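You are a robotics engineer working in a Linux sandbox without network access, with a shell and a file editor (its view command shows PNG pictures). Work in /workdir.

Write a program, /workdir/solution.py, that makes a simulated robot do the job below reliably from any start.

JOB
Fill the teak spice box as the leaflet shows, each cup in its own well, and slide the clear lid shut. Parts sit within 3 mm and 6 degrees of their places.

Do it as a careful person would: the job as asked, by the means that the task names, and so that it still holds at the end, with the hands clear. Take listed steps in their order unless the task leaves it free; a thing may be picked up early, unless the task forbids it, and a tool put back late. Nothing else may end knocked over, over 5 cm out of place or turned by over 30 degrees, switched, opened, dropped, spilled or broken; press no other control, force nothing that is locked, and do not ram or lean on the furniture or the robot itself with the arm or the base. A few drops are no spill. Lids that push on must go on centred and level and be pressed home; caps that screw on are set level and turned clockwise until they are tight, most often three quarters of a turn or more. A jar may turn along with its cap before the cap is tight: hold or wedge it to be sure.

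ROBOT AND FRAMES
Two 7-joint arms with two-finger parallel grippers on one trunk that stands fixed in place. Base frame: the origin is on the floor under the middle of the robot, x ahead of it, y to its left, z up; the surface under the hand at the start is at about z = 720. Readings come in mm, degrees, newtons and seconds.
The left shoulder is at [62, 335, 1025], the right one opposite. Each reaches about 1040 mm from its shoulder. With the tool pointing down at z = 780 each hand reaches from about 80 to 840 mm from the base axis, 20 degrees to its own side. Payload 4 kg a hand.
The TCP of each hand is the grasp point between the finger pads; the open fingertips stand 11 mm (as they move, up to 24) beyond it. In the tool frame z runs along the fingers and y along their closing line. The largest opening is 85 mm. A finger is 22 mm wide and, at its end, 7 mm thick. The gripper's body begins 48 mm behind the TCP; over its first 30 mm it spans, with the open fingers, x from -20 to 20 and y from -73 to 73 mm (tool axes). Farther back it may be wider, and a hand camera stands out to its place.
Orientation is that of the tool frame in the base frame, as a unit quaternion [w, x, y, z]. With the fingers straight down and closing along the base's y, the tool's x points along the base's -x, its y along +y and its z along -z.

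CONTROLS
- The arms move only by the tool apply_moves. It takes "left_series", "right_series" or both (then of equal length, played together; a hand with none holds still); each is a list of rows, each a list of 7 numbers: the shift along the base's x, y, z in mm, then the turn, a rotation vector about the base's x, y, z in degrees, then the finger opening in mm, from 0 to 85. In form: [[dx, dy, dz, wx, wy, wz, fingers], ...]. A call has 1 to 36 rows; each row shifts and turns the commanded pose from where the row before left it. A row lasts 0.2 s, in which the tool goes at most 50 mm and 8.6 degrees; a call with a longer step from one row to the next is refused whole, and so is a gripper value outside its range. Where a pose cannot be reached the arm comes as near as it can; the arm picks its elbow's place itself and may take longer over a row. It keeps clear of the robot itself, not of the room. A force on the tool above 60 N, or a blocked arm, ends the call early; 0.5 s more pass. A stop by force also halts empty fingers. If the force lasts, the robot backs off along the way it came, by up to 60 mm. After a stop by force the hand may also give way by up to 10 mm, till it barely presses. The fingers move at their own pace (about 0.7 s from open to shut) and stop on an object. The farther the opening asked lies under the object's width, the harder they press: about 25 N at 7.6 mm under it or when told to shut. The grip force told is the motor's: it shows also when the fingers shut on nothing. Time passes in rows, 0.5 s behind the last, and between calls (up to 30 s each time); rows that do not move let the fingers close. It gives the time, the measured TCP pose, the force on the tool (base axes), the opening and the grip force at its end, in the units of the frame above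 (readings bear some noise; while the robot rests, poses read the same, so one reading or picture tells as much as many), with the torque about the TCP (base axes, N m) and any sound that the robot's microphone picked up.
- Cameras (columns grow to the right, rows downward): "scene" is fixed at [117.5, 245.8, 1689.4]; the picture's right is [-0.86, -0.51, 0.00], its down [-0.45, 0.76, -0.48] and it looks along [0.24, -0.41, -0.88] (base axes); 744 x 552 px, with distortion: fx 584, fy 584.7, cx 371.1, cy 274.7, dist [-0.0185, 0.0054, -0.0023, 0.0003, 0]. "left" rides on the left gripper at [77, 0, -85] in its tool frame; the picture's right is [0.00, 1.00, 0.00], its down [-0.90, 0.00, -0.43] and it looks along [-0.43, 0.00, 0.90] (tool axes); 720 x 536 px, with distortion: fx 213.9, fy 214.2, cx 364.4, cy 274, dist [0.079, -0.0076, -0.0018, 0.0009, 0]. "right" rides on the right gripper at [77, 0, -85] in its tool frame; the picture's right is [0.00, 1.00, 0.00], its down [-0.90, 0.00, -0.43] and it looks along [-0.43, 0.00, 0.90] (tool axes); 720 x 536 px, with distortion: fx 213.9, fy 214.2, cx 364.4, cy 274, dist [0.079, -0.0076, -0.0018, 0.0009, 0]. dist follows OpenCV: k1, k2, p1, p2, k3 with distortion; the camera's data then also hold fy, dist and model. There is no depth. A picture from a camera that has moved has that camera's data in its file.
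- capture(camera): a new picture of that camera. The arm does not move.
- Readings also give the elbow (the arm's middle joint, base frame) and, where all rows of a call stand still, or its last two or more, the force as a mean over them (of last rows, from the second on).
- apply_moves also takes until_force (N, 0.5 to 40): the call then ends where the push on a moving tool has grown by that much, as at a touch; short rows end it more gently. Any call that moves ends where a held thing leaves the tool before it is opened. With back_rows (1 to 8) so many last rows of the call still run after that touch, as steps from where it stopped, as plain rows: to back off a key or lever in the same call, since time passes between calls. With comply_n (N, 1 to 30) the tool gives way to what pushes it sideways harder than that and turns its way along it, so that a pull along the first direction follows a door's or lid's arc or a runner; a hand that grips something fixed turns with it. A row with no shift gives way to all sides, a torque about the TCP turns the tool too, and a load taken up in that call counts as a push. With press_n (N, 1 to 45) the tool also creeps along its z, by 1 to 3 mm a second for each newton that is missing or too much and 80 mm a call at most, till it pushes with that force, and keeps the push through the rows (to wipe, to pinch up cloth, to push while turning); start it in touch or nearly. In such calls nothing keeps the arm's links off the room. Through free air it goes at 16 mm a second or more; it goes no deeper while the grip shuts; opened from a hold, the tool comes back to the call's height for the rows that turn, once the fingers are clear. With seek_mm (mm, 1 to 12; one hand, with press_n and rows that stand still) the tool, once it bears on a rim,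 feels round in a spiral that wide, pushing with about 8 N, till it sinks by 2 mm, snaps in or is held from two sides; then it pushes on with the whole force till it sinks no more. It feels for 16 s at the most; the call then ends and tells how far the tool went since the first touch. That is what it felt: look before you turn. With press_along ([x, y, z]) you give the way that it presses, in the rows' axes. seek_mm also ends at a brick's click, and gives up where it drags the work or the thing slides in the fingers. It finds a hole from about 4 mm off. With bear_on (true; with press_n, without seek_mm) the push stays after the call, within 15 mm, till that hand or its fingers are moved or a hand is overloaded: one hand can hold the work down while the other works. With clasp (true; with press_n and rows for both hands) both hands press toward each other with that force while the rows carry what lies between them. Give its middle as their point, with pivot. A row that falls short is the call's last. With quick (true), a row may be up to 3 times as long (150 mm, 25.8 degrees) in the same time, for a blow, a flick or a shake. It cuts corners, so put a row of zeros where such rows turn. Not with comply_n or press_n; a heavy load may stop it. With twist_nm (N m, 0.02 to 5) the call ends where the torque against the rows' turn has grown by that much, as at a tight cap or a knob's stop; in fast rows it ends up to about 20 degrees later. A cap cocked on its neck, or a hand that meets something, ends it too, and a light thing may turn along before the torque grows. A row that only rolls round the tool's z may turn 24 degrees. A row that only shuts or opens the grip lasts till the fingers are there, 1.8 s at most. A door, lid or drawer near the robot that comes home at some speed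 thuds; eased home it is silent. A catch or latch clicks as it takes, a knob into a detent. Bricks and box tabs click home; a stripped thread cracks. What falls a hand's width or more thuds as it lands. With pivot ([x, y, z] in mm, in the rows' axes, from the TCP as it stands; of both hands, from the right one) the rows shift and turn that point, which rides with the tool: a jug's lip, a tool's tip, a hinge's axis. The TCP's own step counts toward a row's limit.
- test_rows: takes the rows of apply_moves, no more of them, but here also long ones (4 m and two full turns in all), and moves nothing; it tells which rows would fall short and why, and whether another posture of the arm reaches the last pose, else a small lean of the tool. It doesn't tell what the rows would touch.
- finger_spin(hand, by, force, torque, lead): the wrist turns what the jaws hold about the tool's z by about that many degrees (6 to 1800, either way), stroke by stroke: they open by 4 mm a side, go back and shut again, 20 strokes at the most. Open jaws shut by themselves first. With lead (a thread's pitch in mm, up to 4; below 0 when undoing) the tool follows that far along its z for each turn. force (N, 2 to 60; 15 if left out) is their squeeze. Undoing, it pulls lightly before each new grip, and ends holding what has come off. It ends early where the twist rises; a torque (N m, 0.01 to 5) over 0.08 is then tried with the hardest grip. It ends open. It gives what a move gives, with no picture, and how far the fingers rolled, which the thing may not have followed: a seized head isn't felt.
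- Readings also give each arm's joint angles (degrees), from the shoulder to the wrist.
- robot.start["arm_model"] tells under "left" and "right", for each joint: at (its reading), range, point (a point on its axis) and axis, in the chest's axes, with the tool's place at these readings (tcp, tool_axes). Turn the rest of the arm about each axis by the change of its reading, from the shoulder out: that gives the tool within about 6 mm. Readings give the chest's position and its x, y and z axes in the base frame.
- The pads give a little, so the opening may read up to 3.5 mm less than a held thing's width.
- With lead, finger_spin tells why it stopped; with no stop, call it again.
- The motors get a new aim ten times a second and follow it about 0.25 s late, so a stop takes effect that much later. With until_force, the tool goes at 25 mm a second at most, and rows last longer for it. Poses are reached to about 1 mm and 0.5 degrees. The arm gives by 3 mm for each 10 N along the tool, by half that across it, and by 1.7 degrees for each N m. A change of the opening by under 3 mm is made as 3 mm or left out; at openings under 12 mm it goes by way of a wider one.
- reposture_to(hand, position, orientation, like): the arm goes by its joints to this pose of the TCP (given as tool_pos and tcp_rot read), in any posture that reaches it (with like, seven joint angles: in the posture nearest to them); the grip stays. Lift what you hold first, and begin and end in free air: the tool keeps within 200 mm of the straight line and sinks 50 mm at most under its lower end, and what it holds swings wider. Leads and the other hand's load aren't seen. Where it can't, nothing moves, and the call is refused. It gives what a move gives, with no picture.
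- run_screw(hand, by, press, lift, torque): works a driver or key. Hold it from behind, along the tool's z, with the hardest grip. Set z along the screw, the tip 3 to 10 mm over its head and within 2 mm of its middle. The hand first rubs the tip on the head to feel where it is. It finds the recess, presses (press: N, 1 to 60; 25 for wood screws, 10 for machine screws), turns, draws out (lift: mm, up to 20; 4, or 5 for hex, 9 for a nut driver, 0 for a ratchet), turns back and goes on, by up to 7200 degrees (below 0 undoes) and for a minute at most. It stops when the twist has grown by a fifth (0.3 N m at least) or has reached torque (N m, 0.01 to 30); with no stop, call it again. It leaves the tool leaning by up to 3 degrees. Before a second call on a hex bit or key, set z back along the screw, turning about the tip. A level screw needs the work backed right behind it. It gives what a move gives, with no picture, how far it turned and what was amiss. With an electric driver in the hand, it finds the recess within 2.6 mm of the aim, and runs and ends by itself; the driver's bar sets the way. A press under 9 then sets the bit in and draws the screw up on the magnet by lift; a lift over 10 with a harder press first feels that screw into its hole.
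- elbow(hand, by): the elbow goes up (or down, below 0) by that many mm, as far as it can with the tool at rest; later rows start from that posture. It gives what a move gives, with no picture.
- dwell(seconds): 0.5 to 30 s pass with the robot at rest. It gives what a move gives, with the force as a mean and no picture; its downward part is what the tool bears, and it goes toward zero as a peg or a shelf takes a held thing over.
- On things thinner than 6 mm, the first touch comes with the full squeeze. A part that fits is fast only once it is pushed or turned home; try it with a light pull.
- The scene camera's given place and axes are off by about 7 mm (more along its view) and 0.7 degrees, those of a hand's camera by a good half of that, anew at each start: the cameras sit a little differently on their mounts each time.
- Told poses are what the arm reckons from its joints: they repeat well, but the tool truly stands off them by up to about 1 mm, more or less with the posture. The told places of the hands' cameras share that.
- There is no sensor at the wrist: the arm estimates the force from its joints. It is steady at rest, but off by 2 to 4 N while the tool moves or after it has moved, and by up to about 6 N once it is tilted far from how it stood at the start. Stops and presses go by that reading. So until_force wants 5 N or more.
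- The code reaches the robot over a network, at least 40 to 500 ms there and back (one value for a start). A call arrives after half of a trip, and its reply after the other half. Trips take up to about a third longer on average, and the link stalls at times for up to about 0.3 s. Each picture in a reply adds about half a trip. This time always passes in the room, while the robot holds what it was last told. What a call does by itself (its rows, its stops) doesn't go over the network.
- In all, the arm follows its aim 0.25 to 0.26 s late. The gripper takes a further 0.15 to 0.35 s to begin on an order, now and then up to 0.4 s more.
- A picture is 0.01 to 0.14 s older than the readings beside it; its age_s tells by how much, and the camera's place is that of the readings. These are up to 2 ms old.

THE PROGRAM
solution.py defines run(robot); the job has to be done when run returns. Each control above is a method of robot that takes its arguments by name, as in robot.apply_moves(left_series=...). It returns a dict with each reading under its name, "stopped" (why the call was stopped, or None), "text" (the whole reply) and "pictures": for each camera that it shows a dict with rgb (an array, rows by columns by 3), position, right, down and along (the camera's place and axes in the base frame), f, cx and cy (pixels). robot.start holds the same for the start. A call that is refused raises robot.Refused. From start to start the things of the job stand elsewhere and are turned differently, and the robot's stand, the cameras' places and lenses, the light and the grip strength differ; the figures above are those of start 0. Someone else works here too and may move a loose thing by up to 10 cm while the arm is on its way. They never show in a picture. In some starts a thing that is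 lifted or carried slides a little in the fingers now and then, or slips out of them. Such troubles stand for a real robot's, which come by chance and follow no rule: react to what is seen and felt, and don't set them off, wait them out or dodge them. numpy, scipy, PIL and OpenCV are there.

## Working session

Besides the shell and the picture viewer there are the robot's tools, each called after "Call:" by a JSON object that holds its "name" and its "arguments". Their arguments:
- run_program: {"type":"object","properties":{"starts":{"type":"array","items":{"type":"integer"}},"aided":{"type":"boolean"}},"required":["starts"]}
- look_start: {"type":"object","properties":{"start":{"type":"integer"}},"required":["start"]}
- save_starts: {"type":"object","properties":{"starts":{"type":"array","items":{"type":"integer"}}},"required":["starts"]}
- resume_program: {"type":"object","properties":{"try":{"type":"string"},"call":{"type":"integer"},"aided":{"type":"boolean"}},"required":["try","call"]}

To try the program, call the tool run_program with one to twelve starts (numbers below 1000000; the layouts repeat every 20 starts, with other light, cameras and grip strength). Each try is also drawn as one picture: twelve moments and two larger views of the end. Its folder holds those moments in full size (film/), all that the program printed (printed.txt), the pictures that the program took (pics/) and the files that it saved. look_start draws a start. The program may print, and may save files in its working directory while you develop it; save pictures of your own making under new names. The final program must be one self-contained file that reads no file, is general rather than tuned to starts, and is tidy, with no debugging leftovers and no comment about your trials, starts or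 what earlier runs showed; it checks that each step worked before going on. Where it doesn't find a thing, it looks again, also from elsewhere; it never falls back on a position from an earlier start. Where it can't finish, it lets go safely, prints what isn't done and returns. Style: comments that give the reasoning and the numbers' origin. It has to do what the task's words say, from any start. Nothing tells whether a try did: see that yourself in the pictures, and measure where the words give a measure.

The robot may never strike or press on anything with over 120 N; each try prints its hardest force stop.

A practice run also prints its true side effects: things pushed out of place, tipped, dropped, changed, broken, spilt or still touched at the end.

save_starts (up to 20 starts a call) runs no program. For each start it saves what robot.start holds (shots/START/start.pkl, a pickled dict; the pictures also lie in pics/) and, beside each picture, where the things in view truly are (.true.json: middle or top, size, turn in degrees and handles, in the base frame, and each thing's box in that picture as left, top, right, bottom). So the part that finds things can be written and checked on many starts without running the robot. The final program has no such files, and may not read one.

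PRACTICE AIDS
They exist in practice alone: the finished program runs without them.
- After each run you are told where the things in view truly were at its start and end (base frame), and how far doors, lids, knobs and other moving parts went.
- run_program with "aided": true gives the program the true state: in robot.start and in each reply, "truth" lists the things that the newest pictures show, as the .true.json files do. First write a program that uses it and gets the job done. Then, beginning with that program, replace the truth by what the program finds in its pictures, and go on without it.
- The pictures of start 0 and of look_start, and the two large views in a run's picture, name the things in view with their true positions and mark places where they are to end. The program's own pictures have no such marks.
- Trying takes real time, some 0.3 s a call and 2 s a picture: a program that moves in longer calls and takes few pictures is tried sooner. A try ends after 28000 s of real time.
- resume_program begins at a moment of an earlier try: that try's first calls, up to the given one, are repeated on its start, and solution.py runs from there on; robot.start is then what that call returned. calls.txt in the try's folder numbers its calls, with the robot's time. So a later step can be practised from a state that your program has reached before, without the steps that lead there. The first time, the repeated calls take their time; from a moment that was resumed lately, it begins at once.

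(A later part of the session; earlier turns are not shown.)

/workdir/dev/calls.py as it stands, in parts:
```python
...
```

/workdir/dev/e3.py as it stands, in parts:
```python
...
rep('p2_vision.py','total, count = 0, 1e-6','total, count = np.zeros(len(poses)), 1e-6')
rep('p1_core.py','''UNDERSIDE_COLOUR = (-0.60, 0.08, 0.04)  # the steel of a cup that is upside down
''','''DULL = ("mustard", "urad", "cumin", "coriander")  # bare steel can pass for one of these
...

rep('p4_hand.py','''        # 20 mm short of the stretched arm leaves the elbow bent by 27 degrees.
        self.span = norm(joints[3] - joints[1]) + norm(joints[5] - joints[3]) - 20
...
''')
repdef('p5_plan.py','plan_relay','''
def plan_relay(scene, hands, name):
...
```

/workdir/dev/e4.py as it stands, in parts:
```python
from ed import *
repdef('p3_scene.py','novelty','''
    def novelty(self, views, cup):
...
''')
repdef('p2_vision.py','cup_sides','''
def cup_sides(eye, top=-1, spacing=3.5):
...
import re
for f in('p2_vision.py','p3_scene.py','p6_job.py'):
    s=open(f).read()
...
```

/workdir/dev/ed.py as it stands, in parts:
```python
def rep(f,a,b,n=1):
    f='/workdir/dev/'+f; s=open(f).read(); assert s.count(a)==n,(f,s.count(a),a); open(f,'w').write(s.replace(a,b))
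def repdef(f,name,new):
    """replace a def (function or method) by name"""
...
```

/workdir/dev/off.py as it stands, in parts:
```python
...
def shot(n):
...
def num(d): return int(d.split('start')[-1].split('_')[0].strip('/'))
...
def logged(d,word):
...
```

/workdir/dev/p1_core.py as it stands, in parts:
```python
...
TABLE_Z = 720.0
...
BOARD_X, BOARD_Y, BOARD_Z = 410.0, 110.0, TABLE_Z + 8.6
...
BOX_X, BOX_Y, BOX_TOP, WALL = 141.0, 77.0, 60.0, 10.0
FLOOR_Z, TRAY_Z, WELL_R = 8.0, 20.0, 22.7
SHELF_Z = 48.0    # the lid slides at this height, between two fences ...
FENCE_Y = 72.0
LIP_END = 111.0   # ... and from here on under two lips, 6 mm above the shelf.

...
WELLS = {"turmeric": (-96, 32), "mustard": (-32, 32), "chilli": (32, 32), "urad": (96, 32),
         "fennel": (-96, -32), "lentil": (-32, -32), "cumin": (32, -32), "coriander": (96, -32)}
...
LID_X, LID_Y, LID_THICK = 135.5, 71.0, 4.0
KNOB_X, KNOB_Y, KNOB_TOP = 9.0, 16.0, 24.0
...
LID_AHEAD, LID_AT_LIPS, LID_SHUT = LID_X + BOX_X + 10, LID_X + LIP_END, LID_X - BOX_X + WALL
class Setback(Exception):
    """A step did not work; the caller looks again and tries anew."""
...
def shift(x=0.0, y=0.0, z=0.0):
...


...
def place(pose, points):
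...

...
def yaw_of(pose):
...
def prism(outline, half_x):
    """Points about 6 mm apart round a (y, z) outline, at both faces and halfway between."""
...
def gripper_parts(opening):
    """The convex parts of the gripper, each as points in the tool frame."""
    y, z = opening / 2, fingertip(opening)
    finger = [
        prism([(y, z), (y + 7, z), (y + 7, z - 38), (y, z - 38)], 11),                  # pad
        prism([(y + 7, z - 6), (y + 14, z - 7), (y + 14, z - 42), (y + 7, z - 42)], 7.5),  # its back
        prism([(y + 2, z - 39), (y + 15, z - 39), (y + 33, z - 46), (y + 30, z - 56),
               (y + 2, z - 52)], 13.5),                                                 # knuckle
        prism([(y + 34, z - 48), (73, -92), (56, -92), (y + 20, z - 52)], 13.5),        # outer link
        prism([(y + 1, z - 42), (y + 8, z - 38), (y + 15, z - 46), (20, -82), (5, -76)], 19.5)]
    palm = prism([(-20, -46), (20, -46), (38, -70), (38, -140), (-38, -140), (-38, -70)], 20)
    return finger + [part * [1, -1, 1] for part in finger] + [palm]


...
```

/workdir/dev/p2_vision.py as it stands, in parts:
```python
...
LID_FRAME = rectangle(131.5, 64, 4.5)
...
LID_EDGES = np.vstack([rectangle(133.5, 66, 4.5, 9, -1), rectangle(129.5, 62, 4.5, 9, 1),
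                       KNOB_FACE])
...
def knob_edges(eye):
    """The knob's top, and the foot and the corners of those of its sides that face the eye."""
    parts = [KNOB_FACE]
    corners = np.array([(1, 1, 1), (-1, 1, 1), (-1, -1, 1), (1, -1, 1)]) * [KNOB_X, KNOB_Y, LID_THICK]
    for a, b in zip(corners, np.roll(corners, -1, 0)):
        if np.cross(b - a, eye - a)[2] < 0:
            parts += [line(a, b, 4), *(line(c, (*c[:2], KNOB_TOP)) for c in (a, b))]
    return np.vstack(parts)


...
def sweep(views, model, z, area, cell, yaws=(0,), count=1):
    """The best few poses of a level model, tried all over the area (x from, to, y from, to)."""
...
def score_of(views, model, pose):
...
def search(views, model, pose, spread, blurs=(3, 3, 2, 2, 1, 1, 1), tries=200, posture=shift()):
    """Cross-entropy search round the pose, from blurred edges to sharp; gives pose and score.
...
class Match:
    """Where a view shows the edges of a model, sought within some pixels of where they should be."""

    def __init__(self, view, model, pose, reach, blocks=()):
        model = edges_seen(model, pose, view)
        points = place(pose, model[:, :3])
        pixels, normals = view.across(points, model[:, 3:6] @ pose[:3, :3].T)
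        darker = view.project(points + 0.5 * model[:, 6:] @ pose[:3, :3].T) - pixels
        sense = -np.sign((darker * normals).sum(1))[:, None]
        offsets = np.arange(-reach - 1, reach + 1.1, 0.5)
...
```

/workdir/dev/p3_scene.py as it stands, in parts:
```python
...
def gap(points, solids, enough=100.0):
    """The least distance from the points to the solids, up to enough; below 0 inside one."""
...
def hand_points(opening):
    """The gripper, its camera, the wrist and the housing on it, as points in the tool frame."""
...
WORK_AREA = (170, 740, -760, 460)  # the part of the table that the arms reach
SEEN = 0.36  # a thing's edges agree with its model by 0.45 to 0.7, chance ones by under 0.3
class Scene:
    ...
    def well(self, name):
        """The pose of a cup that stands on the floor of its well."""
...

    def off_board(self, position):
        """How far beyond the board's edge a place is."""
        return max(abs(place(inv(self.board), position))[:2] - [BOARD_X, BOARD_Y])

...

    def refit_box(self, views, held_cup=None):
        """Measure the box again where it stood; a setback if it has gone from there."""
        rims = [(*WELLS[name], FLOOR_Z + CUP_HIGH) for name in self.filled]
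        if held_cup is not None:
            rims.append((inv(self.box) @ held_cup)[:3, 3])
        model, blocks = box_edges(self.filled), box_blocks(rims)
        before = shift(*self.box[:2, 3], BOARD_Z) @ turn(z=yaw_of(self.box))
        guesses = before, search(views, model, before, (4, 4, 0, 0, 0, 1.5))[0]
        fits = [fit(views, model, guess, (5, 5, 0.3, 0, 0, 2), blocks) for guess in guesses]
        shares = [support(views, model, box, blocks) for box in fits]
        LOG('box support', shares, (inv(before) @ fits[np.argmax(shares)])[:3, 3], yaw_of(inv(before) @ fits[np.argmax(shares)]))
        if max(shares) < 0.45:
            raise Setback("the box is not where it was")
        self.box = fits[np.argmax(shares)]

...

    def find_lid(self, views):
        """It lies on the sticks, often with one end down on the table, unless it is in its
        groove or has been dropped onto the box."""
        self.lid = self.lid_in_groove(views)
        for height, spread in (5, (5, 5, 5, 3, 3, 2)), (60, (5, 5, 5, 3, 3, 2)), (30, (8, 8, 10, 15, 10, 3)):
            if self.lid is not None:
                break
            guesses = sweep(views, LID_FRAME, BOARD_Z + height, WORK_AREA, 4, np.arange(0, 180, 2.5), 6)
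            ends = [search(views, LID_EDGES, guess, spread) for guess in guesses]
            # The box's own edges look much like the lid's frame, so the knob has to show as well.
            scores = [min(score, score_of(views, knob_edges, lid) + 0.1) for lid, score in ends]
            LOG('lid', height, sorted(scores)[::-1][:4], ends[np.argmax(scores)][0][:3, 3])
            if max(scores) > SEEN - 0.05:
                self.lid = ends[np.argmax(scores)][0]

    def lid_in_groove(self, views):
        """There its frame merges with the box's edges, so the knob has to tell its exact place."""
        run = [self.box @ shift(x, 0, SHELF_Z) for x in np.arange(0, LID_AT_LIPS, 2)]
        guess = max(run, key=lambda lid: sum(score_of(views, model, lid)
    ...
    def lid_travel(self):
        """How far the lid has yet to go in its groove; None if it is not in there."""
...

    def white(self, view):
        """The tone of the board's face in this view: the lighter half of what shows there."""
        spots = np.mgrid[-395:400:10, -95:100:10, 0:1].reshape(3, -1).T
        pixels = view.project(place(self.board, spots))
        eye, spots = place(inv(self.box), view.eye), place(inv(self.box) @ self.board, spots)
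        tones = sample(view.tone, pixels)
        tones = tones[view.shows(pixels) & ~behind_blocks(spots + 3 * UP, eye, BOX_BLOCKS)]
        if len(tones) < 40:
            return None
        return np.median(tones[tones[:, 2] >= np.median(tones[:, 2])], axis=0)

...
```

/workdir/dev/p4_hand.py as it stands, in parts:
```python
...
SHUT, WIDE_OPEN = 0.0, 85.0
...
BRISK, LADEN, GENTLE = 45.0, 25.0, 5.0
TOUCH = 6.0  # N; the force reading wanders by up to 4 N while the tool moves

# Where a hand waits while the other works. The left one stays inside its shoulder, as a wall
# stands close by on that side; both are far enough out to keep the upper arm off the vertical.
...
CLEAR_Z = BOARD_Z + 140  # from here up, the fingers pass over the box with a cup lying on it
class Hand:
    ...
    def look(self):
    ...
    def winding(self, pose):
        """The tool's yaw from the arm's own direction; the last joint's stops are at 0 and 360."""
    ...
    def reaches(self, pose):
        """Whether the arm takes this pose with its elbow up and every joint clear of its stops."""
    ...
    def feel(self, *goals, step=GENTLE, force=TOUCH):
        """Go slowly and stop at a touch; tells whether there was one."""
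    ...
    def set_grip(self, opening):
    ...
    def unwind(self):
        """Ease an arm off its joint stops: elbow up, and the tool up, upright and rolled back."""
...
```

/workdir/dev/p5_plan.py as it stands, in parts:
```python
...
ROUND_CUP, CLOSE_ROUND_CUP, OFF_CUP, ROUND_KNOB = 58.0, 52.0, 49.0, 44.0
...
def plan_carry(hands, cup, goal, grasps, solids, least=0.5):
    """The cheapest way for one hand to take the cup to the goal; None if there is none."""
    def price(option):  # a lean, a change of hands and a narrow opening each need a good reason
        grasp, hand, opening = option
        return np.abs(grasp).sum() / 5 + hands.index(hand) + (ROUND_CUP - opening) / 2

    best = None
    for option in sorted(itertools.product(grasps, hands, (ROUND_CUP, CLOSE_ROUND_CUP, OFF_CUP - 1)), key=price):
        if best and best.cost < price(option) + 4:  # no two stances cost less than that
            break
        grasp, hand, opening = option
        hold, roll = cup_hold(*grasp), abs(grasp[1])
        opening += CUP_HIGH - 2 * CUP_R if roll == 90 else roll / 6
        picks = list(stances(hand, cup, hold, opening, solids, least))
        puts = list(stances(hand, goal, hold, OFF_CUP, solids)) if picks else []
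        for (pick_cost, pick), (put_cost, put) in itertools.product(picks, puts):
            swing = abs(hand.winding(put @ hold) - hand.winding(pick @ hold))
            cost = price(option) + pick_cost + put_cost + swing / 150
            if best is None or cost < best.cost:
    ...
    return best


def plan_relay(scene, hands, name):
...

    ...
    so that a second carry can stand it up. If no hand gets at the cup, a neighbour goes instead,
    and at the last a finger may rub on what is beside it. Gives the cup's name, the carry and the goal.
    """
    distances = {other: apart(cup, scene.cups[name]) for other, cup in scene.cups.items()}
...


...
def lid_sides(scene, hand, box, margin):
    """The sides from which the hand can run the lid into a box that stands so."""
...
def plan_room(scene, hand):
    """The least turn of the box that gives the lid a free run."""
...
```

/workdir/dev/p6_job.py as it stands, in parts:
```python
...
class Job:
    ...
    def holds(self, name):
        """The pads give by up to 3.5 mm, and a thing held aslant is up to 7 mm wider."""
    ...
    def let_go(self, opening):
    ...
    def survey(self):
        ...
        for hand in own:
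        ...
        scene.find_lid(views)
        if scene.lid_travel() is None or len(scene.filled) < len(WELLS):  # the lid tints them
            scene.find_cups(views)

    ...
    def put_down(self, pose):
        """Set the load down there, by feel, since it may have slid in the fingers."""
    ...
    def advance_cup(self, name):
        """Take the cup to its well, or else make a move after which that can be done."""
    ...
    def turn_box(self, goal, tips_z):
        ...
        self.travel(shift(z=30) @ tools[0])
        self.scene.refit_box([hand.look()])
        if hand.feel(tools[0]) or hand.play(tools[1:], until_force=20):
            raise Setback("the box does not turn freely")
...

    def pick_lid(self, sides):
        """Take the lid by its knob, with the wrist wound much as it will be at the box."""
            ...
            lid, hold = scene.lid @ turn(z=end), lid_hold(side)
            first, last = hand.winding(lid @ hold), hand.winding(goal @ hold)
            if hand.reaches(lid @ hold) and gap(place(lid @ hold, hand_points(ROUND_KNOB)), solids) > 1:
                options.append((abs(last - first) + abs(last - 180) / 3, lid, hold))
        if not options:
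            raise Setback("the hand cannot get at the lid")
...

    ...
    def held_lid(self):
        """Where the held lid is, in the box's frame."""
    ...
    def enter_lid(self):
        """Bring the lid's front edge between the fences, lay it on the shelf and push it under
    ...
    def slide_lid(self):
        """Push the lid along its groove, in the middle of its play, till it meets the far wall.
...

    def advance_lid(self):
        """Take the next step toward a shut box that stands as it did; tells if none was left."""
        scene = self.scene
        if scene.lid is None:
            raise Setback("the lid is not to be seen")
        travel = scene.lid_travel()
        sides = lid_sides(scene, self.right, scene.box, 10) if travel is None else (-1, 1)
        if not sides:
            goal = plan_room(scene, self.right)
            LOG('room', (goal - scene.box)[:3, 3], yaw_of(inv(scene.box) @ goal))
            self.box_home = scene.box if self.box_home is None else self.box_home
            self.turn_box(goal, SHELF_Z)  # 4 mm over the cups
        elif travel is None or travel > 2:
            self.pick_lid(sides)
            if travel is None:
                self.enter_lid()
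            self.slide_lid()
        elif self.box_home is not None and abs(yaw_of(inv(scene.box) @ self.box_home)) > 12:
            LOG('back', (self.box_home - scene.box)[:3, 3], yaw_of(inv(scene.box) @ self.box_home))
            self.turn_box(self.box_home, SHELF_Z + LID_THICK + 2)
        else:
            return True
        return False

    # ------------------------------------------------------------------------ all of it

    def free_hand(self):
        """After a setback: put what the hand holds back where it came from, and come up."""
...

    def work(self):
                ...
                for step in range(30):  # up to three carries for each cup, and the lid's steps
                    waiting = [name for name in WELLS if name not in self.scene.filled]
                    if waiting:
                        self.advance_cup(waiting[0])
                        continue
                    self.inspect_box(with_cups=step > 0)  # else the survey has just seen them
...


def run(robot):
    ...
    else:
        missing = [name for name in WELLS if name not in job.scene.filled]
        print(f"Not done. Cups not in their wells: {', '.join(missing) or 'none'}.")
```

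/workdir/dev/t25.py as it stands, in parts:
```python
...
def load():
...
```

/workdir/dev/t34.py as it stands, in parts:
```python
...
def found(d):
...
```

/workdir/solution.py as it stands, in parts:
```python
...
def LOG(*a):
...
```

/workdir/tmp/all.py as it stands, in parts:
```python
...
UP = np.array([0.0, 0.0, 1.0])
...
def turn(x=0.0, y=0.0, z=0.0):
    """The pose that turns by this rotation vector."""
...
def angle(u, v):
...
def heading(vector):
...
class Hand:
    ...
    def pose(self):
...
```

```bash
cd /workdir/dev; cat > /tmp/e.py <<'E'
import sys; sys.path.insert(0,'/workdir/dev')
from ed import *
rep('p1_core.py','''    finger = [
        prism([(y, z), (y + 7, z), (y + 7, z - 38), (y, z - 38)], 11),                  # pad
        prism([(y + 7, z - 6), (y + 14, z - 7), (y + 14, z - 42), (y + 7, z - 42)], 7.5),  # its back
        prism([(y + 2, z - 39), (y + 15, z - 39), (y + 33, z - 46), (y + 30, z - 56),
               (y + 2, z - 52)], 13.5),                                                 # knuckle
        prism([(y + 34, z - 48), (73, -92), (56, -92), (y + 20, z - 52)], 13.5),        # outer link
        prism([(y + 1, z - 42), (y + 8, z - 38), (y + 15, z - 46), (20, -82), (5, -76)], 19.5)]
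''','''    finger = [  # the pad, its back, the knuckle, the outer link and the inner one
        prism([(y, z), (y + 7, z), (y + 7, z - 38), (y, z - 38)], 11),
        prism([(y + 7, z - 6), (y + 14, z - 7), (y + 14, z - 42), (y + 7, z - 42)], 7.5),
        prism([(y + 2, z - 39), (y + 15, z - 39), (y + 33, z - 46), (y + 30, z - 56),
               (y + 2, z - 52)], 13.5),
        prism([(y + 34, z - 48), (73, -92), (56, -92), (y + 20, z - 52)], 13.5),
        prism([(y + 1, z - 42), (y + 8, z - 38), (y + 15, z - 46), (20, -82), (5, -76)], 19.5)]
''')
rep('p2_vision.py','''    corners = np.array([(1, 1, 1), (-1, 1, 1), (-1, -1, 1), (1, -1, 1)]) * [KNOB_X, KNOB_Y, LID_THICK]
''','''    corners = np.array([(x * KNOB_X, y * KNOB_Y, LID_THICK)
                        for x, y in ((1, 1), (-1, 1), (-1, -1), (1, -1))])
''')
rep('p2_vision.py','"""Where a view shows the edges of a model, sought within some pixels of where they should be."""','"""Where a view shows a model\'s edges, sought within some pixels of where they should be."""')
repdef('p3_scene.py','find_lid','''
    def find_lid(self, views):
        """Unless it is in its groove, it lies on the sticks, often with one end down on the table.
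        A dropped one may also lie on the box, or lean on it."""
        self.lid = self.lid_in_groove(views)
        flat, leaning = (5, 5, 5, 3, 3, 2), (8, 8, 10, 15, 10, 3)
        for height, spread in (5, flat), (BOX_TOP, flat), (BOX_TOP / 2, leaning):
            if self.lid is not None:
                break
            guesses = sweep(views, LID_FRAME, BOARD_Z + height, WORK_AREA, 4,
                            np.arange(0, 180, 2.5), 6)
            ends = [search(views, LID_EDGES, guess, spread) for guess in guesses]
            # The box's own edges look much like the lid's frame, so the knob has to show as well.
            scores = [min(score, score_of(views, knob_edges, lid) + 0.1) for lid, score in ends]
            LOG('lid', height, sorted(scores)[::-1][:4], ends[np.argmax(scores)][0][:3, 3])
            if max(scores) > SEEN - 0.05:
                self.lid = ends[np.argmax(scores)][0]
''')
rep('p3_scene.py','''    def refit_box(self, views, held_cup=None):
        """Measure the box again where it stood; a setback if it has gone from there."""''','''    def refit_box(self, views, held_cup=None, least=0.45):
        """Measure the box again where it stood. It shows over half of its edges in sight, so it
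        has gone from there if less than the least share of them is found."""''')
rep('p3_scene.py','if max(shares) < 0.45:','if max(shares) < least:')
rep('p6_job.py','''            self.scene.refit_box([hand.look()])
            x = self.held_lid()[0]''','''            self.scene.refit_box([hand.look()], least=0.35)  # glare on the lid hides some of it
            x = self.held_lid()[0]''')
rep('p5_plan.py','''    best = None
    for option in sorted(itertools.product(grasps, hands, (ROUND_CUP, CLOSE_ROUND_CUP, OFF_CUP - 1)), key=price):
''','''    best, openings = None, (ROUND_CUP, CLOSE_ROUND_CUP, OFF_CUP - 1)
    for option in sorted(itertools.product(grasps, hands, openings), key=price):
''')
rep('p5_plan.py','''    and at the last a finger may rub on what is beside it. Gives the cup's name, the carry and the goal.
''','''    and at the last a finger may rub on what is beside it. Gives the name of the cup to be moved,
    the carry and its goal.
''')
rep('p6_job.py','''            first, last = hand.winding(lid @ hold), hand.winding(goal @ hold)
            if hand.reaches(lid @ hold) and gap(place(lid @ hold, hand_points(ROUND_KNOB)), solids) > 1:
''','''            first, last = hand.winding(lid @ hold), hand.winding(goal @ hold)
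            room = gap(place(lid @ hold, hand_points(ROUND_KNOB)), solids)
            if hand.reaches(lid @ hold) and room > 1:
''')
repdef('p6_job.py','free_hand','''
    def put_back(self):
        """Take the load back to where it came from, but leave a lid that its groove bears."""
        hand, scene = self.hand, self.scene
        if self.load != "lid":
            return self.put_down(scene.cups[self.load])
        x, y, z = self.held_lid()
        if abs(y) < 5 and abs(z - SHELF_Z) < 7:  # it is in line with the groove
            if x < LID_AT_LIPS - 12:
                return None
            hand.feel(shift(*(LID_AHEAD - x) * scene.box[:3, 0]) @ hand.aim, force=FIRM)
        return self.put_down(scene.lid)

    def free_hand(self):
        """After a setback: put down what the hand holds, open it and come up."""
        hand = self.hand
        hand.set_grip(hand.grip)  # fingers that have lost their load now close
        if self.load != "lid":
            hand.unwind()
        if self.load and self.holds(self.load):
            try:
                self.put_back()
            except Setback:
                if self.load and self.holds(self.load):  # then straight down, till it rests
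                    hand.feel(shift(z=TABLE_Z - hand.aim[2, 3]) @ hand.aim)
        if hand.aim[2, 3] < CLEAR_Z:
            self.let_go(min(max(hand.grip, hand.opening + 5), WIDE_OPEN))
        self.load = None

    def box_is_turned(self):
        """Whether the box is off its first heading by more than two turns of it may leave."""
        return self.box_home is not None and abs(yaw_of(inv(self.scene.box) @ self.box_home)) > 12

    def left_undone(self):
        undone = [f"the {name} is not in its well" for name in self.scene.waiting()]
        if not self.scene.is_shut():
            undone.append("the lid is not shut")
        if self.box_is_turned():
            undone.append("the box is not turned back")
        return undone or ["the result could not be checked"]
''')
rep('p3_scene.py','''    def white(self, view):''','''    def is_shut(self):
        return self.lid_travel() is not None and self.lid_travel() < 2

    def white(self, view):''')
rep('p3_scene.py','''    def off_board(self, position):''','''    def waiting(self):
        """The cups that are not yet in their wells, in the leaflet's order."""
        return [name for name in WELLS if name not in self.filled]

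    def off_board(self, position):''')
rep('p6_job.py','len(scene.filled) < len(WELLS):  # the lid tints them','scene.waiting():  # else the lid is on, and tints them')
rep('p6_job.py','''                    waiting = [name for name in WELLS if name not in self.scene.filled]
                    if waiting:
                        self.advance_cup(waiting[0])
''','''                    if self.scene.waiting():
                        self.advance_cup(self.scene.waiting()[0])
''')
repdef('p6_job.py','advance_lid','''
    def advance_lid(self):
        """Take the next step toward a shut box that stands as it did; tells if none was left."""
        scene = self.scene
        if scene.lid is None:
            raise Setback("the lid is not to be seen")
        in_groove = scene.lid_travel() is not None
        sides = (-1, 1) if in_groove else lid_sides(scene, self.right, scene.box, 10)
        if not sides:
            goal = plan_room(scene, self.right)
            LOG('room', (goal - scene.box)[:3, 3], yaw_of(inv(scene.box) @ goal))
            if self.box_home is None:
                self.box_home = scene.box
            self.turn_box(goal, SHELF_Z)  # the fingertips are then 4 mm over the cups ...
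        elif not scene.is_shut():
            self.pick_lid(sides)
            if not in_groove:
                self.enter_lid()
            self.slide_lid()
        elif self.box_is_turned():
            LOG('back', (self.box_home - scene.box)[:3, 3], yaw_of(inv(scene.box) @ self.box_home))
            self.turn_box(self.box_home, SHELF_Z + LID_THICK + 2)  # ... and 2 mm over the lid
        else:
            return True
        return False
''')
rep('p6_job.py','until_force=20','until_force=FIRM')
rep('p4_hand.py','''TOUCH = 6.0  # N; the force reading wanders by up to 4 N while the tool moves
''','''TOUCH = 6.0  # N; the force reading wanders by up to 4 N while the tool moves
FIRM = 20.0  # N; over twice what it takes to slide the box
''')
rep('p6_job.py','''        missing = [name for name in WELLS if name not in job.scene.filled]
        print(f"Not done. Cups not in their wells: {', '.join(missing) or 'none'}.")''','''        print(f"Not done: {'; '.join(job.left_undone())}.")''')
rep('p6_job.py','''"""Whether the box is off its first heading by more than two turns of it may leave."""''','''"""Whether it is off its first heading by more than the few degrees that a turn misses."""''')
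E
python3 /tmp/e.py; cat > final.sh <<'E'
#!/bin/bash
cd /workdir/dev; cat p[0-9]_*.py | grep -v 'LOG(' > ../solution.py; python3 -m py_compile ../solution.py && wc -l ../solution.py; grep -nE '.{101,}' ../solution.py
E
chmod +x final.sh; ./final.sh; python3 - <<'E'
import ast,re
s=open('/workdir/solution.py').read(); t=ast.parse(s)
names=[n.name for n in ast.walk(t) if isinstance(n,(ast.FunctionDef,ast.ClassDef))]+[x.id for n in t.body if isinstance(n,ast.Assign) for x in ast.walk(n.targets[0]) if isinstance(x,ast.Name)]
print('unused',[n for n in names if len(re.findall(r'\b'+n+r'\b',s))<2])
import builtins
defined=set(names)|set(dir(builtins))|{a.asname or a.name.split('.')[0] for n in ast.walk(t) if isinstance(n,(ast.Import,ast.ImportFrom)) for a in n.names}|{n.id for n in ast.walk(t) if isinstance(n,ast.Name) and isinstance(n.ctx,ast.Store)}|{n.arg for n in ast.walk(t) if isinstance(n,ast.arg)}
print('undefined',{n.id for n in ast.walk(t) if isinstance(n,ast.Name)}-defined)
for f in ast.walk(t):
    if isinstance(f,ast.FunctionDef):
        st={n.id for n in ast.walk(f) if isinstance(n,ast.Name) and isinstance(n.ctx,ast.Store)}|{a.arg for a in f.args.args}; ld={n.id for n in ast.walk(f) if isinstance(n,ast.Name) and isinstance(n.ctx,ast.Load)}
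        if st-ld-{'_','self'}: print(f.name,st-ld)
print('truth' in s, 'open(' in s)
E
```

```text
1736 ../solution.py
unused ['FENCE_Y']
undefined {'refusal', 'setback'}
False False
```

```bash
cd /workdir/dev; python3 - <<'E'
from ed import *
rep('p1_core.py','''SHELF_Z = 48.0    # the lid slides at this height, between two fences ...
FENCE_Y = 72.0
''','''SHELF_Z = 48.0    # the lid slides at this height, between two fences 144 mm apart ...
''')
E
./final.sh; cat > check.py <<'E'
# check.py: paste-free check of a run's end from the text of its report on stdin
import sys,re,numpy as np
W={"turmeric":(-96,32),"mustard":(-32,32),"chilli":(32,32),"urad":(96,32),"fennel":(-96,-32),"lentil":(-32,-32),"cumin":(32,-32),"coriander":(96,-32)}
def check(line):
    T={m[0].strip():(np.array(eval(m[1])),float(m[2])) for m in re.findall(r'([a-z ]+) middle (\[.*?\]), turned (-?[\d.]+)',line)}
    b,yaw=T['teak spice box']; best=None
    for a in np.radians(yaw+np.linspace(-.5,.5,11)):
        R=np.array([[np.cos(a),np.sin(a)],[-np.sin(a),np.cos(a)]])
        e=max(np.linalg.norm(R@(T[n+' cup'][0]-b)[:2]-w) for n,w in W.items())
        if best is None or e<best[0]: best=e,R
    l,ly=T['clear sliding lid']
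    return f"cups off <= {best[0]:.1f} z {sorted({float(T[n+' cup'][0][2]) for n in W})} lid {(best[1]@(l-b)[:2]).round(1)} z {l[2]} yaw {(ly-yaw+90)%180-90}"
if __name__=='__main__':
    for l in sys.stdin:
        if 'middle' in l: print(check(l))
E
ls ../runs/021_start108; cat ../runs/021_start108/printed.txt | cut -c1-200
```

```text
1735 ../solution.py
calls.txt
film
film.png
log.txt
pics
printed.txt
rec0.pkl
rec1.pkl
rec2.pkl
solution.py
Setback: the cup is not where it was. Looking again.
Setback: TEST lid dropped 0. Looking again.
All eight cups are in their wells and the lid is shut.
```

Call:
{"name": "run_program", "arguments": {"starts": [200,201,202,203,204,205,206]}}

```text
start 200: the program ran to its end; ended at 378 s after 201 calls; force stops 0; side effects: none; picture: runs/023_start200/film.png
truly, at the start (base frame, mm): teak spice box middle [398.0, -269.0, 759.0], turned -96.0 degrees; turmeric cup middle [265.0, -192.0, 738.0], turned -154.0 degrees; mustard cup middle [364.0, 64.0, 747.0], turned 5.0 degrees; chilli cup middle [425.0, 2.0, 747.0], turned -96.0 degrees; urad cup middle [580.0, -120.0, 738.0], turned 60.0 degrees; fennel cup middle [289.0, 91.0, 738.0], turned -129.0 degrees; lentil cup middle [270.0, -32.0, 738.0], turned -105.0 degrees; cumin cup middle [496.0, -5.0, 747.0], turned -96.0 degrees; coriander cup middle [456.0, 94.0, 747.0], turned -149.0 degrees; clear sliding lid middle [405.0, -573.0, 749.0], turned 27.0 degrees; spice box leaflet middle [729.0, -337.0, 853.0], turned -104.0 degrees; spice box board middle [395.0, -304.0, 728.0], turned -96.0 degrees
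truly, at the end (base frame, mm): teak spice box middle [398.0, -269.0, 759.0], turned -96.0 degrees; turmeric cup middle [440.0, -177.0, 755.0], turned -160.0 degrees; mustard cup middle [434.0, -241.0, 755.0], turned 0.0 degrees; chilli cup middle [426.0, -303.0, 755.0], turned -116.0 degrees; urad cup middle [420.0, -367.0, 755.0], turned 69.0 degrees; fennel cup middle [376.0, -170.0, 755.0], turned -165.0 degrees; lentil cup middle [370.0, -234.0, 755.0], turned -141.0 degrees; cumin cup middle [364.0, -298.0, 755.0], turned -116.0 degrees; coriander cup middle [357.0, -362.0, 755.0], turned 70.0 degrees; clear sliding lid middle [397.0, -273.0, 789.0], turned 84.0 degrees; spice box board middle [395.0, -303.0, 728.0], turned -96.0 degrees; spice box leaflet middle [729.0, -337.0, 853.0], turned -104.0 degrees
All eight cups are in their wells and the lid is shut.

start 201: the program ran to its end; ended at 588 s after 277 calls; force stops 0; side effects: none; picture: runs/023_start201/film.png
truly, at the start (base frame, mm): teak spice box middle [401.0, -222.0, 759.0], turned -178.0 degrees; turmeric cup middle [425.0, -84.0, 747.0], turned -116.0 degrees; mustard cup middle [528.0, 130.0, 747.0], turned -94.0 degrees; chilli cup middle [462.0, 145.0, 747.0], turned 4.0 degrees; urad cup middle [607.0, 91.0, 738.0], turned 142.0 degrees; fennel cup middle [515.0, 41.0, 747.0], turned -16.0 degrees; lentil cup middle [445.0, -14.0, 747.0], turned -94.0 degrees; cumin cup middle [367.0, 57.0, 747.0], turned -10.0 degrees; coriander cup middle [330.0, 133.0, 743.0], turned 115.0 degrees; clear sliding lid middle [476.0, -492.0, 746.0], turned 162.0 degrees; spice box board middle [427.0, -245.0, 728.0], turned -94.0 degrees; spice box leaflet middle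 [769.0, -187.0, 853.0], turned -95.0 degrees
truly, at the end (base frame, mm): teak spice box middle [402.0, -221.0, 759.0], turned -176.0 degrees; turmeric cup middle [500.0, -245.0, 755.0], turned -134.0 degrees; mustard cup middle [437.0, -250.0, 755.0], turned -125.0 degrees; chilli cup middle [372.0, -254.0, 755.0], turned -46.0 degrees; urad cup middle [308.0, -258.0, 755.0], turned 103.0 degrees; fennel cup middle [496.0, -182.0, 755.0], turned -25.0 degrees; lentil cup middle [432.0, -187.0, 755.0], turned -113.0 degrees; cumin cup middle [367.0, -190.0, 755.0], turned -15.0 degrees; coriander cup middle [305.0, -195.0, 755.0], turned 102.0 degrees; clear sliding lid middle [398.0, -221.0, 789.0], turned 4.0 degrees; spice box board middle [426.0, -245.0, 728.0], turned -94.0 degrees
Setback: the cup is not where it was. Looking again.
All eight cups are in their wells and the lid is shut.

start 202: the program ran to its end; ended at 409 s after 206 calls; force stops 0; side effects: none; picture: runs/023_start202/film.png
truly, at the start (base frame, mm): teak spice box middle [474.0, -170.0, 759.0], turned -85.0 degrees; turmeric cup middle [318.0, -146.0, 738.0], turned 134.0 degrees; mustard cup middle [475.0, 184.0, 747.0], turned -79.0 degrees; chilli cup middle [462.0, 92.0, 747.0], turned 153.0 degrees; urad cup middle [623.0, -107.0, 738.0], turned -19.0 degrees; fennel cup middle [310.0, 201.0, 742.0], turned -32.0 degrees; lentil cup middle [344.0, -63.0, 744.0], turned -84.0 degrees; cumin cup middle [572.0, 118.0, 744.0], turned 49.0 degrees; coriander cup middle [388.0, 61.0, 747.0], turned 178.0 degrees; clear sliding lid middle [584.0, -499.0, 747.0], turned -110.0 degrees; spice box board middle [477.0, -205.0, 728.0], turned -85.0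 degrees; spice box leaflet middle [809.0, -161.0, 853.0], turned -86.0 degrees
truly, at the end (base frame, mm): teak spice box middle [474.0, -170.0, 759.0], turned -85.0 degrees; turmeric cup middle [498.0, -72.0, 755.0], turned 139.0 degrees; mustard cup middle [504.0, -135.0, 755.0], turned -104.0 degrees; chilli cup middle [510.0, -199.0, 755.0], turned 143.0 degrees; urad cup middle [515.0, -263.0, 755.0], turned 2.0 degrees; fennel cup middle [434.0, -77.0, 755.0], turned -56.0 degrees; lentil cup middle [440.0, -140.0, 755.0], turned -65.0 degrees; cumin cup middle [446.0, -205.0, 755.0], turned 38.0 degrees; coriander cup middle [451.0, -268.0, 755.0], turned 167.0 degrees; clear sliding lid middle [476.0, -175.0, 789.0], turned -85.0 degrees
All eight cups are in their wells and the lid is shut.

start 203: the program ran to its end; ended at 365 s after 213 calls; force stops 0; side effects: none; picture: runs/023_start203/film.png
truly, at the start (base frame, mm): teak spice box middle [451.0, -159.0, 759.0], turned -85.0 degrees; turmeric cup middle [395.0, 50.0, 747.0], turned 62.0 degrees; mustard cup middle [508.0, 230.0, 745.0], turned -74.0 degrees; chilli cup middle [501.0, 110.0, 747.0], turned -27.0 degrees; urad cup middle [608.0, -17.0, 738.0], turned 142.0 degrees; fennel cup middle [374.0, 195.0, 747.0], turned -103.0 degrees; lentil cup middle [283.0, -60.0, 738.0], turned -177.0 degrees; cumin cup middle [268.0, 201.0, 738.0], turned 162.0 degrees; coriander cup middle [428.0, 134.0, 747.0], turned 2.0 degrees; clear sliding lid middle [543.0, -459.0, 748.0], turned -42.0 degrees; spice box board middle [454.0, -194.0, 728.0], turned -85.0 degrees; spice box leaflet middle [790.0, -31.0, 853.0], turned -87.0 degrees
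truly, at the end (base frame, mm): teak spice box middle [451.0, -159.0, 759.0], turned -85.0 degrees; turmeric cup middle [476.0, -61.0, 755.0], turned 51.0 degrees; mustard cup middle [480.0, -125.0, 755.0], turned -114.0 degrees; chilli cup middle [486.0, -189.0, 755.0], turned -37.0 degrees; urad cup middle [490.0, -253.0, 755.0], turned 147.0 degrees; fennel cup middle [412.0, -66.0, 755.0], turned -128.0 degrees; lentil cup middle [417.0, -130.0, 755.0], turned -142.0 degrees; cumin cup middle [423.0, -193.0, 755.0], turned 122.0 degrees; coriander cup middle [427.0, -258.0, 755.0], turned -128.0 degrees; clear sliding lid middle [452.0, -164.0, 789.0], turned -85.0 degrees
All eight cups are in their wells and the lid is shut.

start 204: the program ran to its end; ended at 506 s after 237 calls; force stops 0; side effects: none; picture: runs/023_start204/film.png
truly, at the start (base frame, mm): teak spice box middle [409.0, -286.0, 759.0], turned 173.0 degrees; turmeric cup middle [270.0, 15.0, 738.0], turned -35.0 degrees; mustard cup middle [544.0, 88.0, 747.0], turned 173.0 degrees; chilli cup middle [475.0, 7.0, 747.0], turned -138.0 degrees; urad cup middle [593.0, -131.0, 738.0], turned -70.0 degrees; fennel cup middle [375.0, -6.0, 747.0], turned 174.0 degrees; lentil cup middle [336.0, -97.0, 747.0], turned 171.0 degrees; cumin cup middle [567.0, 5.0, 743.0], turned -159.0 degrees; coriander cup middle [338.0, 86.0, 747.0], turned 20.0 degrees; clear sliding lid middle [331.0, -602.0, 747.0], turned -74.0 degrees; spice box board middle [424.0, -298.0, 728.0], turned -93.0 degrees; spice box leaflet middle [781.0, -195.0, 853.0], turned -80.0 degrees
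truly, at the end (base frame, mm): teak spice box middle [409.0, -285.0, 759.0], turned 172.0 degrees; turmeric cup middle [500.0, -330.0, 755.0], turned -87.0 degrees; mustard cup middle [437.0, -322.0, 755.0], turned 104.0 degrees; chilli cup middle [373.0, -313.0, 755.0], turned -145.0 degrees; urad cup middle [309.0, -304.0, 755.0], turned -93.0 degrees; fennel cup middle [509.0, -267.0, 755.0], turned 165.0 degrees; lentil cup middle [445.0, -257.0, 755.0], turned 134.0 degrees; cumin cup middle [382.0, -248.0, 755.0], turned -169.0 degrees; coriander cup middle [318.0, -240.0, 755.0], turned 12.0 degrees; clear sliding lid middle [405.0, -284.0, 789.0], turned 172.0 degrees; spice box board middle [424.0, -298.0, 728.0], turned -93.0 degrees
All eight cups are in their wells and the lid is shut.

start 205: the program ran to its end; ended at 1785 s after 666 calls; force stops 0; side effects: none; picture: runs/023_start205/film.png
truly, at the start (base frame, mm): teak spice box middle [449.0, -90.0, 759.0], turned -89.0 degrees; turmeric cup middle [285.0, 95.0, 738.0], turned 23.0 degrees; mustard cup middle [439.0, 187.0, 747.0], turned 18.0 degrees; chilli cup middle [283.0, 202.0, 738.0], turned 49.0 degrees; urad cup middle [570.0, -103.0, 744.0], turned 8.0 degrees; fennel cup middle [371.0, 256.0, 747.0], turned -89.0 degrees; lentil cup middle [272.0, -77.0, 738.0], turned -171.0 degrees; cumin cup middle [516.0, 183.0, 747.0], turned -89.0 degrees; coriander cup middle [443.0, 257.0, 747.0], turned -89.0 degrees; clear sliding lid middle [380.0, -417.0, 747.0], turned 70.0 degrees; spice box board middle [449.0, -125.0, 728.0], turned -89.0 degrees; spice box leaflet middle [781.0, -264.0, 853.0], turned -96.0 degrees
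truly, at the end (base frame, mm): teak spice box middle [449.0, -90.0, 759.0], turned -89.0 degrees; turmeric cup middle [480.0, 7.0, 755.0], turned 41.0 degrees; mustard cup middle [480.0, -58.0, 755.0], turned 18.0 degrees; chilli cup middle [482.0, -121.0, 755.0], turned 5.0 degrees; urad cup middle [482.0, -185.0, 755.0], turned 27.0 degrees; fennel cup middle [414.0, 5.0, 755.0], turned -118.0 degrees; lentil cup middle [417.0, -58.0, 755.0], turned -144.0 degrees; cumin cup middle [418.0, -123.0, 755.0], turned -106.0 degrees; coriander cup middle [419.0, -187.0, 755.0], turned -133.0 degrees; clear sliding lid middle [380.0, -417.0, 747.0], turned 70.0 degrees; small teal t-shirt middle [488.0, -907.0, 755.0], its own corners (two of the hem, then the upper outer ends) [[414.0, -905.0, 722.0], [479.0, -900.0, 721.0], [544.0, -995.0, 721.0], [429.0, -824.0, 721.0]], the middle of its top edge [579.0, -925.0, 722.0], 21% lying open
Setback: the right hand did not arrive: stopped in row 16 (right hand): the held thing left the tool; the commanded pose is now the measured one. Looking again.
Setback: the cup is not where it was. Looking again.
Setback: the right hand did not arrive: it fell short. Looking again.
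Setback: the right hand did not arrive: it fell short. Looking again.
Setback: the left hand did not arrive: stopped in row 4 (left hand): the held thing left the tool; the commanded pose is now the measured one. Looking again.
Setback: the hand cannot get at the lid. Looking again.
Setback: the hand cannot get at the lid. Looking again.
Setback: the hand cannot get at the lid. Looking again.
Setback: the hand cannot get at the lid. Looking again.
Setback: the hand cannot get at the lid. Looking again.
Setback: the hand cannot get at the lid. Looking again.
Setback: the hand cannot get at the lid. Looking again.
Setback: the hand cannot get at the lid. Looking again.
Setback: the hand cannot get at the lid. Looking again.
Not done: the lid is not shut.

start 206: the program ran to its end; ended at 393 s after 217 calls; force stops 0; side effects: none; picture: runs/023_start206/film.png
truly, at the start (base frame, mm): teak spice box middle [391.0, -200.0, 759.0], turned -93.0 degrees; turmeric cup middle [302.0, 14.0, 747.0], turned -21.0 degrees; mustard cup middle [471.0, 180.0, 745.0], turned 167.0 degrees; chilli cup middle [403.0, 72.0, 747.0], turned -93.0 degrees; urad cup middle [528.0, -304.0, 738.0], turned -1.0 degrees; fennel cup middle [300.0, 89.0, 747.0], turned -33.0 degrees; lentil cup middle [221.0, -123.0, 738.0], turned -166.0 degrees; cumin cup middle [470.0, 92.0, 747.0], turned 59.0 degrees; coriander cup middle [392.0, 135.0, 747.0], turned -169.0 degrees; clear sliding lid middle [326.0, -488.0, 746.0], turned -9.0 degrees; spice box board middle [389.0, -235.0, 728.0], turned -93.0 degrees; spice box leaflet middle [746.0, -221.0, 853.0], turned -91.0 degrees
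truly, at the end (base frame, mm): teak spice box middle [391.0, -200.0, 759.0], turned -93.0 degrees; turmeric cup middle [428.0, -105.0, 755.0], turned -39.0 degrees; mustard cup middle [425.0, -169.0, 755.0], turned 135.0 degrees; chilli cup middle [421.0, -233.0, 755.0], turned -95.0 degrees; urad cup middle [419.0, -297.0, 755.0], turned 27.0 degrees; fennel cup middle [363.0, -102.0, 755.0], turned -51.0 degrees; lentil cup middle [360.0, -167.0, 755.0], turned -139.0 degrees; cumin cup middle [358.0, -231.0, 755.0], turned 41.0 degrees; coriander cup middle [354.0, -294.0, 755.0], turned 159.0 degrees; clear sliding lid middle [391.0, -204.0, 789.0], turned 87.0 degrees; spice box board middle [389.0, -235.0, 728.0], turned -93.0 degrees
All eight cups are in their wells and the lid is shut.
```

View /workdir/runs/023_start205/film.png

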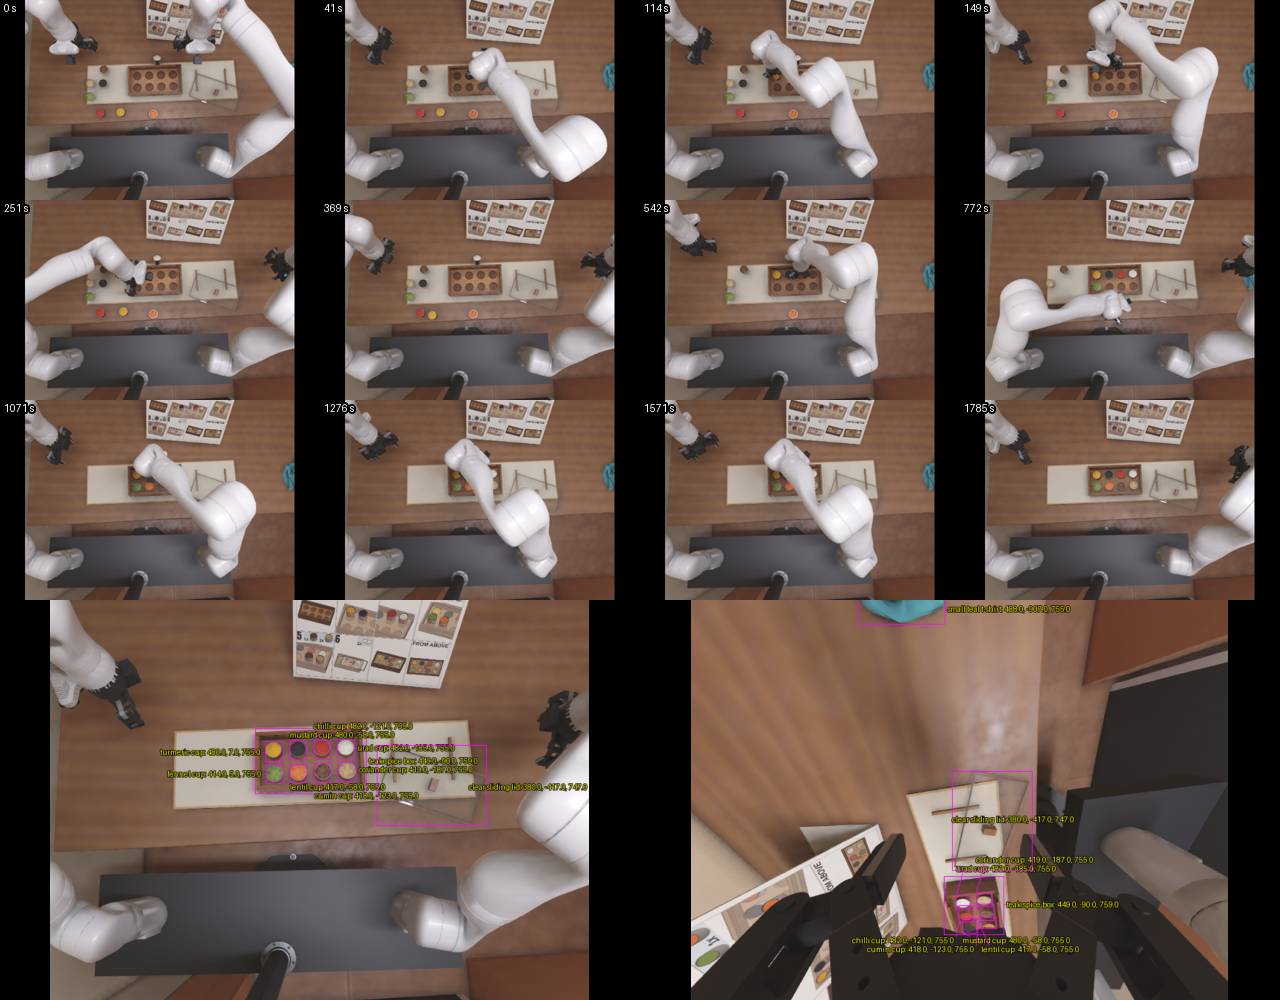

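```bash
cd /workdir/runs/023_start205; head -5 calls.txt | cut -c1-300; ls pics | head -8; ls pics | wc -l; ls pics | tail -4; cat pics/$(ls pics | grep json | tail -1)
```

```text
1 3.8 s apply_moves
2 5.5 s elbow
3 7.7 s elbow
4 12.4 s apply_moves
5 12.8 s capture
000_left.json
000_left.png
000_right.json
000_right.png
000_scene.json
000_scene.png
007_left.json
007_left.png
422
713_right.json
713_right.png
715_right.json
715_right.png
{"position": [503.6, -119.6, 994.8], "right": [-0.4474, -0.8943, -0.0029], "down": [-0.8616, 0.4302, 0.2696], "along": [-0.2398, 0.1232, -0.9629], "f": 213.9, "cx": 364.4, "cy": 274.0, "fy": 214.2, "dist": [0.079, -0.0076, -0.0018, 0.0009, 0], "model": "radial", "age_s": 0.038}
```

```bash
cd /workdir/dev; c=$(grep -n "lid refit" ../runs/019_start105/log.txt | head -1 | sed -E 's/.*\[([0-9]+)\] lid.*/\1/'); python3 calls.py 019_start105 $((c-1)) $((c+8)) | grep -v capture | cut -c1-150; cat > t48.py <<'E'
from off import *
V,H=shot(5); h=H['right']; print(h.upper_arm,h.forearm,h.wrist_back,h.shoulder,h.stops)
def info(h,pose):
    wrist, upper, fore = h.wrist(pose), h.upper_arm, h.forearm
    cosine = (fore ** 2 + wrist @ wrist - upper ** 2) / (2 * fore * norm(wrist))
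    forearm = turn(z=heading(wrist)) @ turn(y=angle(UP, wrist) + np.degrees(np.arccos(cosine))); tool = inv(forearm) @ pose
    return np.round([norm(wrist[:2]),norm(wrist),heading(tool[:3, 2]), angle(UP, tool[:3, 2]), heading(tool[2]),h.winding(pose),angle(UP,-pose[:3,2])]),h.reaches(pose)
if __name__=='__main__':
  for d in sorted(glob.glob('/workdir/runs/019_*')+glob.glob('/workdir/runs/02[01]_*')+glob.glob('/workdir/runs/013_*'),key=lambda d:num(d)%20):
    L=logged(d,'lid refit')
    if not L: continue
    c=L[0][0]; log=pickle.load(open(f'{d}/rec{c//100}.pkl','rb'))+(pickle.load(open(f'{d}/rec{c//100+1}.pkl','rb')) if os.path.exists(f'{d}/rec{c//100+1}.pkl') else [])
    o=[o for n,k,o in log[c%100:] if n!='capture' and o['right_opening']<20][0]
    w,x,y,z=o['right_tcp_rot']; P=shift(*o['right_tool_pos']); P[:3,:3]=Rotation.from_quat([x,y,z,w]).as_matrix()
    print(num(d)%20,P[:3,3].round(),*info(h,P),np.round(o['right_joint angles']))
E
python3 t48.py
```

```text
188 apply r 9  t 373.1 [ 377.6 -418.1  872.3] q [ -9  14  10 130 -10  29   8] el [ 162 -352 1432] F [1.5 0.7 0. ] op 44.0 
190 apply r 4  t 375.5 [ 371.6 -417.8  812.3] q [-15  23   4 135 -16  15  14] el [ 220 -377 1411] F [ 1.2 -0.3  0. ] op 44.0 
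192 apply r 2  t 377.5 [ 375.2 -417.9  789.4] q [-17  28   2 135 -18  10  16] el [ 246 -392 1397] F [ 1.4  0.1 -1.2] op 44.0 
193 apply r 6 {'until_force': 6.0} t 379.6 [ 378.2 -417.9  767.6] q [-19  32  -1 136 -18   5  16] el [ 270 -407 1381] F [0.1 0.6 0.5] op 44.0 
194 apply r 1  t 381.6 [ 377.9 -418.   767.5] q [-19  32  -1 136 -18   5  16] el [ 270 -407 1381] F [-1.  -0.2  2.2] op 18.1 
195 apply r 5  t 383.5 [ 377.9 -418.   782.1] q [-17  29   1 135 -18   9  16] el [ 255 -396 1392] F [ 0.6  0.7 -1.6] op 18.1 
196 apply r 6  t 385.6 [ 454.  -377.4  834.1] q [  1  29  10 114  -8  38  15] el [ 265 -333 1392] F [ 1.5  1.5 -2.7] op 18.1 
420.80739061950896 314.41447167711607 309.50046849722213 [  57.7 -335.  1024.8] [175. 126. 175. 145. 175. 117. 175.]
1 [ 475. -493.  768.] [454. 456.   6.  35. 100. 275.   4.] True [-25.  42.  -2. 105.  -4.  35.  99.]
1 [ 475. -494.  768.] [452. 455.   6.  35. 100. 275.   3.] True [-28.  42.  -6. 105.   1.  34.  94.]
2 [ 587. -499.  767.] [589. 591.  -3.  58.  -6. 176.   7.] True [-14.  54.   4.  74.  -0.  58.  -3.]
3 [ 546. -457.  769.] [538. 540.  -3.  51.  59. 241.   7.] True [-16.  49.  -4.  87.   7.  51.  57.]
4 [ 328. -602.  767.] [349. 352.  21.  15. -95.  65.   8.] True [-39.  36.  15. 125. -45.  20. -70.]
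4 [ 329. -602.  769.] [349. 353.  20.  16. -96.  65.   8.] True [-38.  36.  17. 125. -46.  21. -70.]
5 [ 378. -418.  768.] [291. 295.  22.   5.  18. 176.   8.] False [-19.  32.  -1. 136. -18.   5.  16.]
6 [ 325. -489.  767.] [316. 320.  11.  18. -55. 114.   4.] True [-30.  33.   7. 131. -22.  20. -43.]
7 [ 416. -408.  768.] [371. 375.   6.  25. -39. 135.   3.] True [ -5.  36.  13. 121. -23.  27. -22.]
8 [ 421. -530.  769.] [411. 415.  -0.  28.  25. 206.   0.] True [-19.  39.  15. 113. -18.  30.  44.]
9 [ 561. -440.  768.] [551. 553.  -2.  53.  47. 228.   7.] True [-22.  52. -20.  83.  21.  55.  33.]
10 [ 498. -483.  769.] [464. 467.  -0.  35.  66. 246.   0.] True [-23.  42.  -6. 103.   7.  35.  60.]
11 [ 466. -438.  769.] [421. 425.  -1.  30. -43. 138.   0.] True [-13.  39.   3. 112.  -3.  30. -38.]
11 [ 465. -439.  770.] [420. 423.  -1.  30. -43. 138.   0.] True [-13.  39.   3. 112.  -4.  30. -38.]
12 [ 540. -540.  767.] [564. 566.  -3.  55.   3. 185.   8.] True [-20.  52.   3.  80.   1.  55.   6.]
12 [ 542. -542.  766.] [565. 567.  -3.  55.   3. 185.   8.] True [-22.  52.  -1.  80.   4.  55.   3.]
13 [ 415. -501.  769.] [392. 396.  -0.  26. -32. 148.   0.] True [-15.  37.  15. 117. -20.  28. -12.]
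13 [ 415. -501.  770.] [392. 396.  -1.  26. -33. 148.   0.] True [-19.  37.   9. 117. -12.  26. -20.]
14 [ 507. -450.  768.] [498. 500.  -3.  45.  60. 243.   7.] True [-17.  46.  -6.  96.   9.  46.  56.]
15 [ 497. -448.  767.] [459. 461.   6.  35. -68. 107.   3.] True [ -6.  43.  17. 104. -24.  38. -51.]
16 [ 451. -445.  766.] [402. 405.  -6.  26.  94. 279.   3.] True [-26.  40. -17. 115.  29.  29.  74.]
17 [ 446. -449.  769.] [409. 412.   5.  29. -31. 144.   3.] True [ -8.  39.  16. 114. -24.  31. -13.]
17 [ 446. -449.  768.] [410. 414.   5.  29. -32. 144.   2.] True [-12.  38.   9. 114. -16.  30. -20.]
18 [ 602. -362.  767.] [551. 553.   4.  47.  83. 260.   3.] True [-20.  53. -26.  83.  23.  50.  63.]
19 [ 386. -459.  771.] [352. 357.   1.  22.  15. 194.   0.] True [-16.  34.   8. 124. -13.  22.  28.]
```

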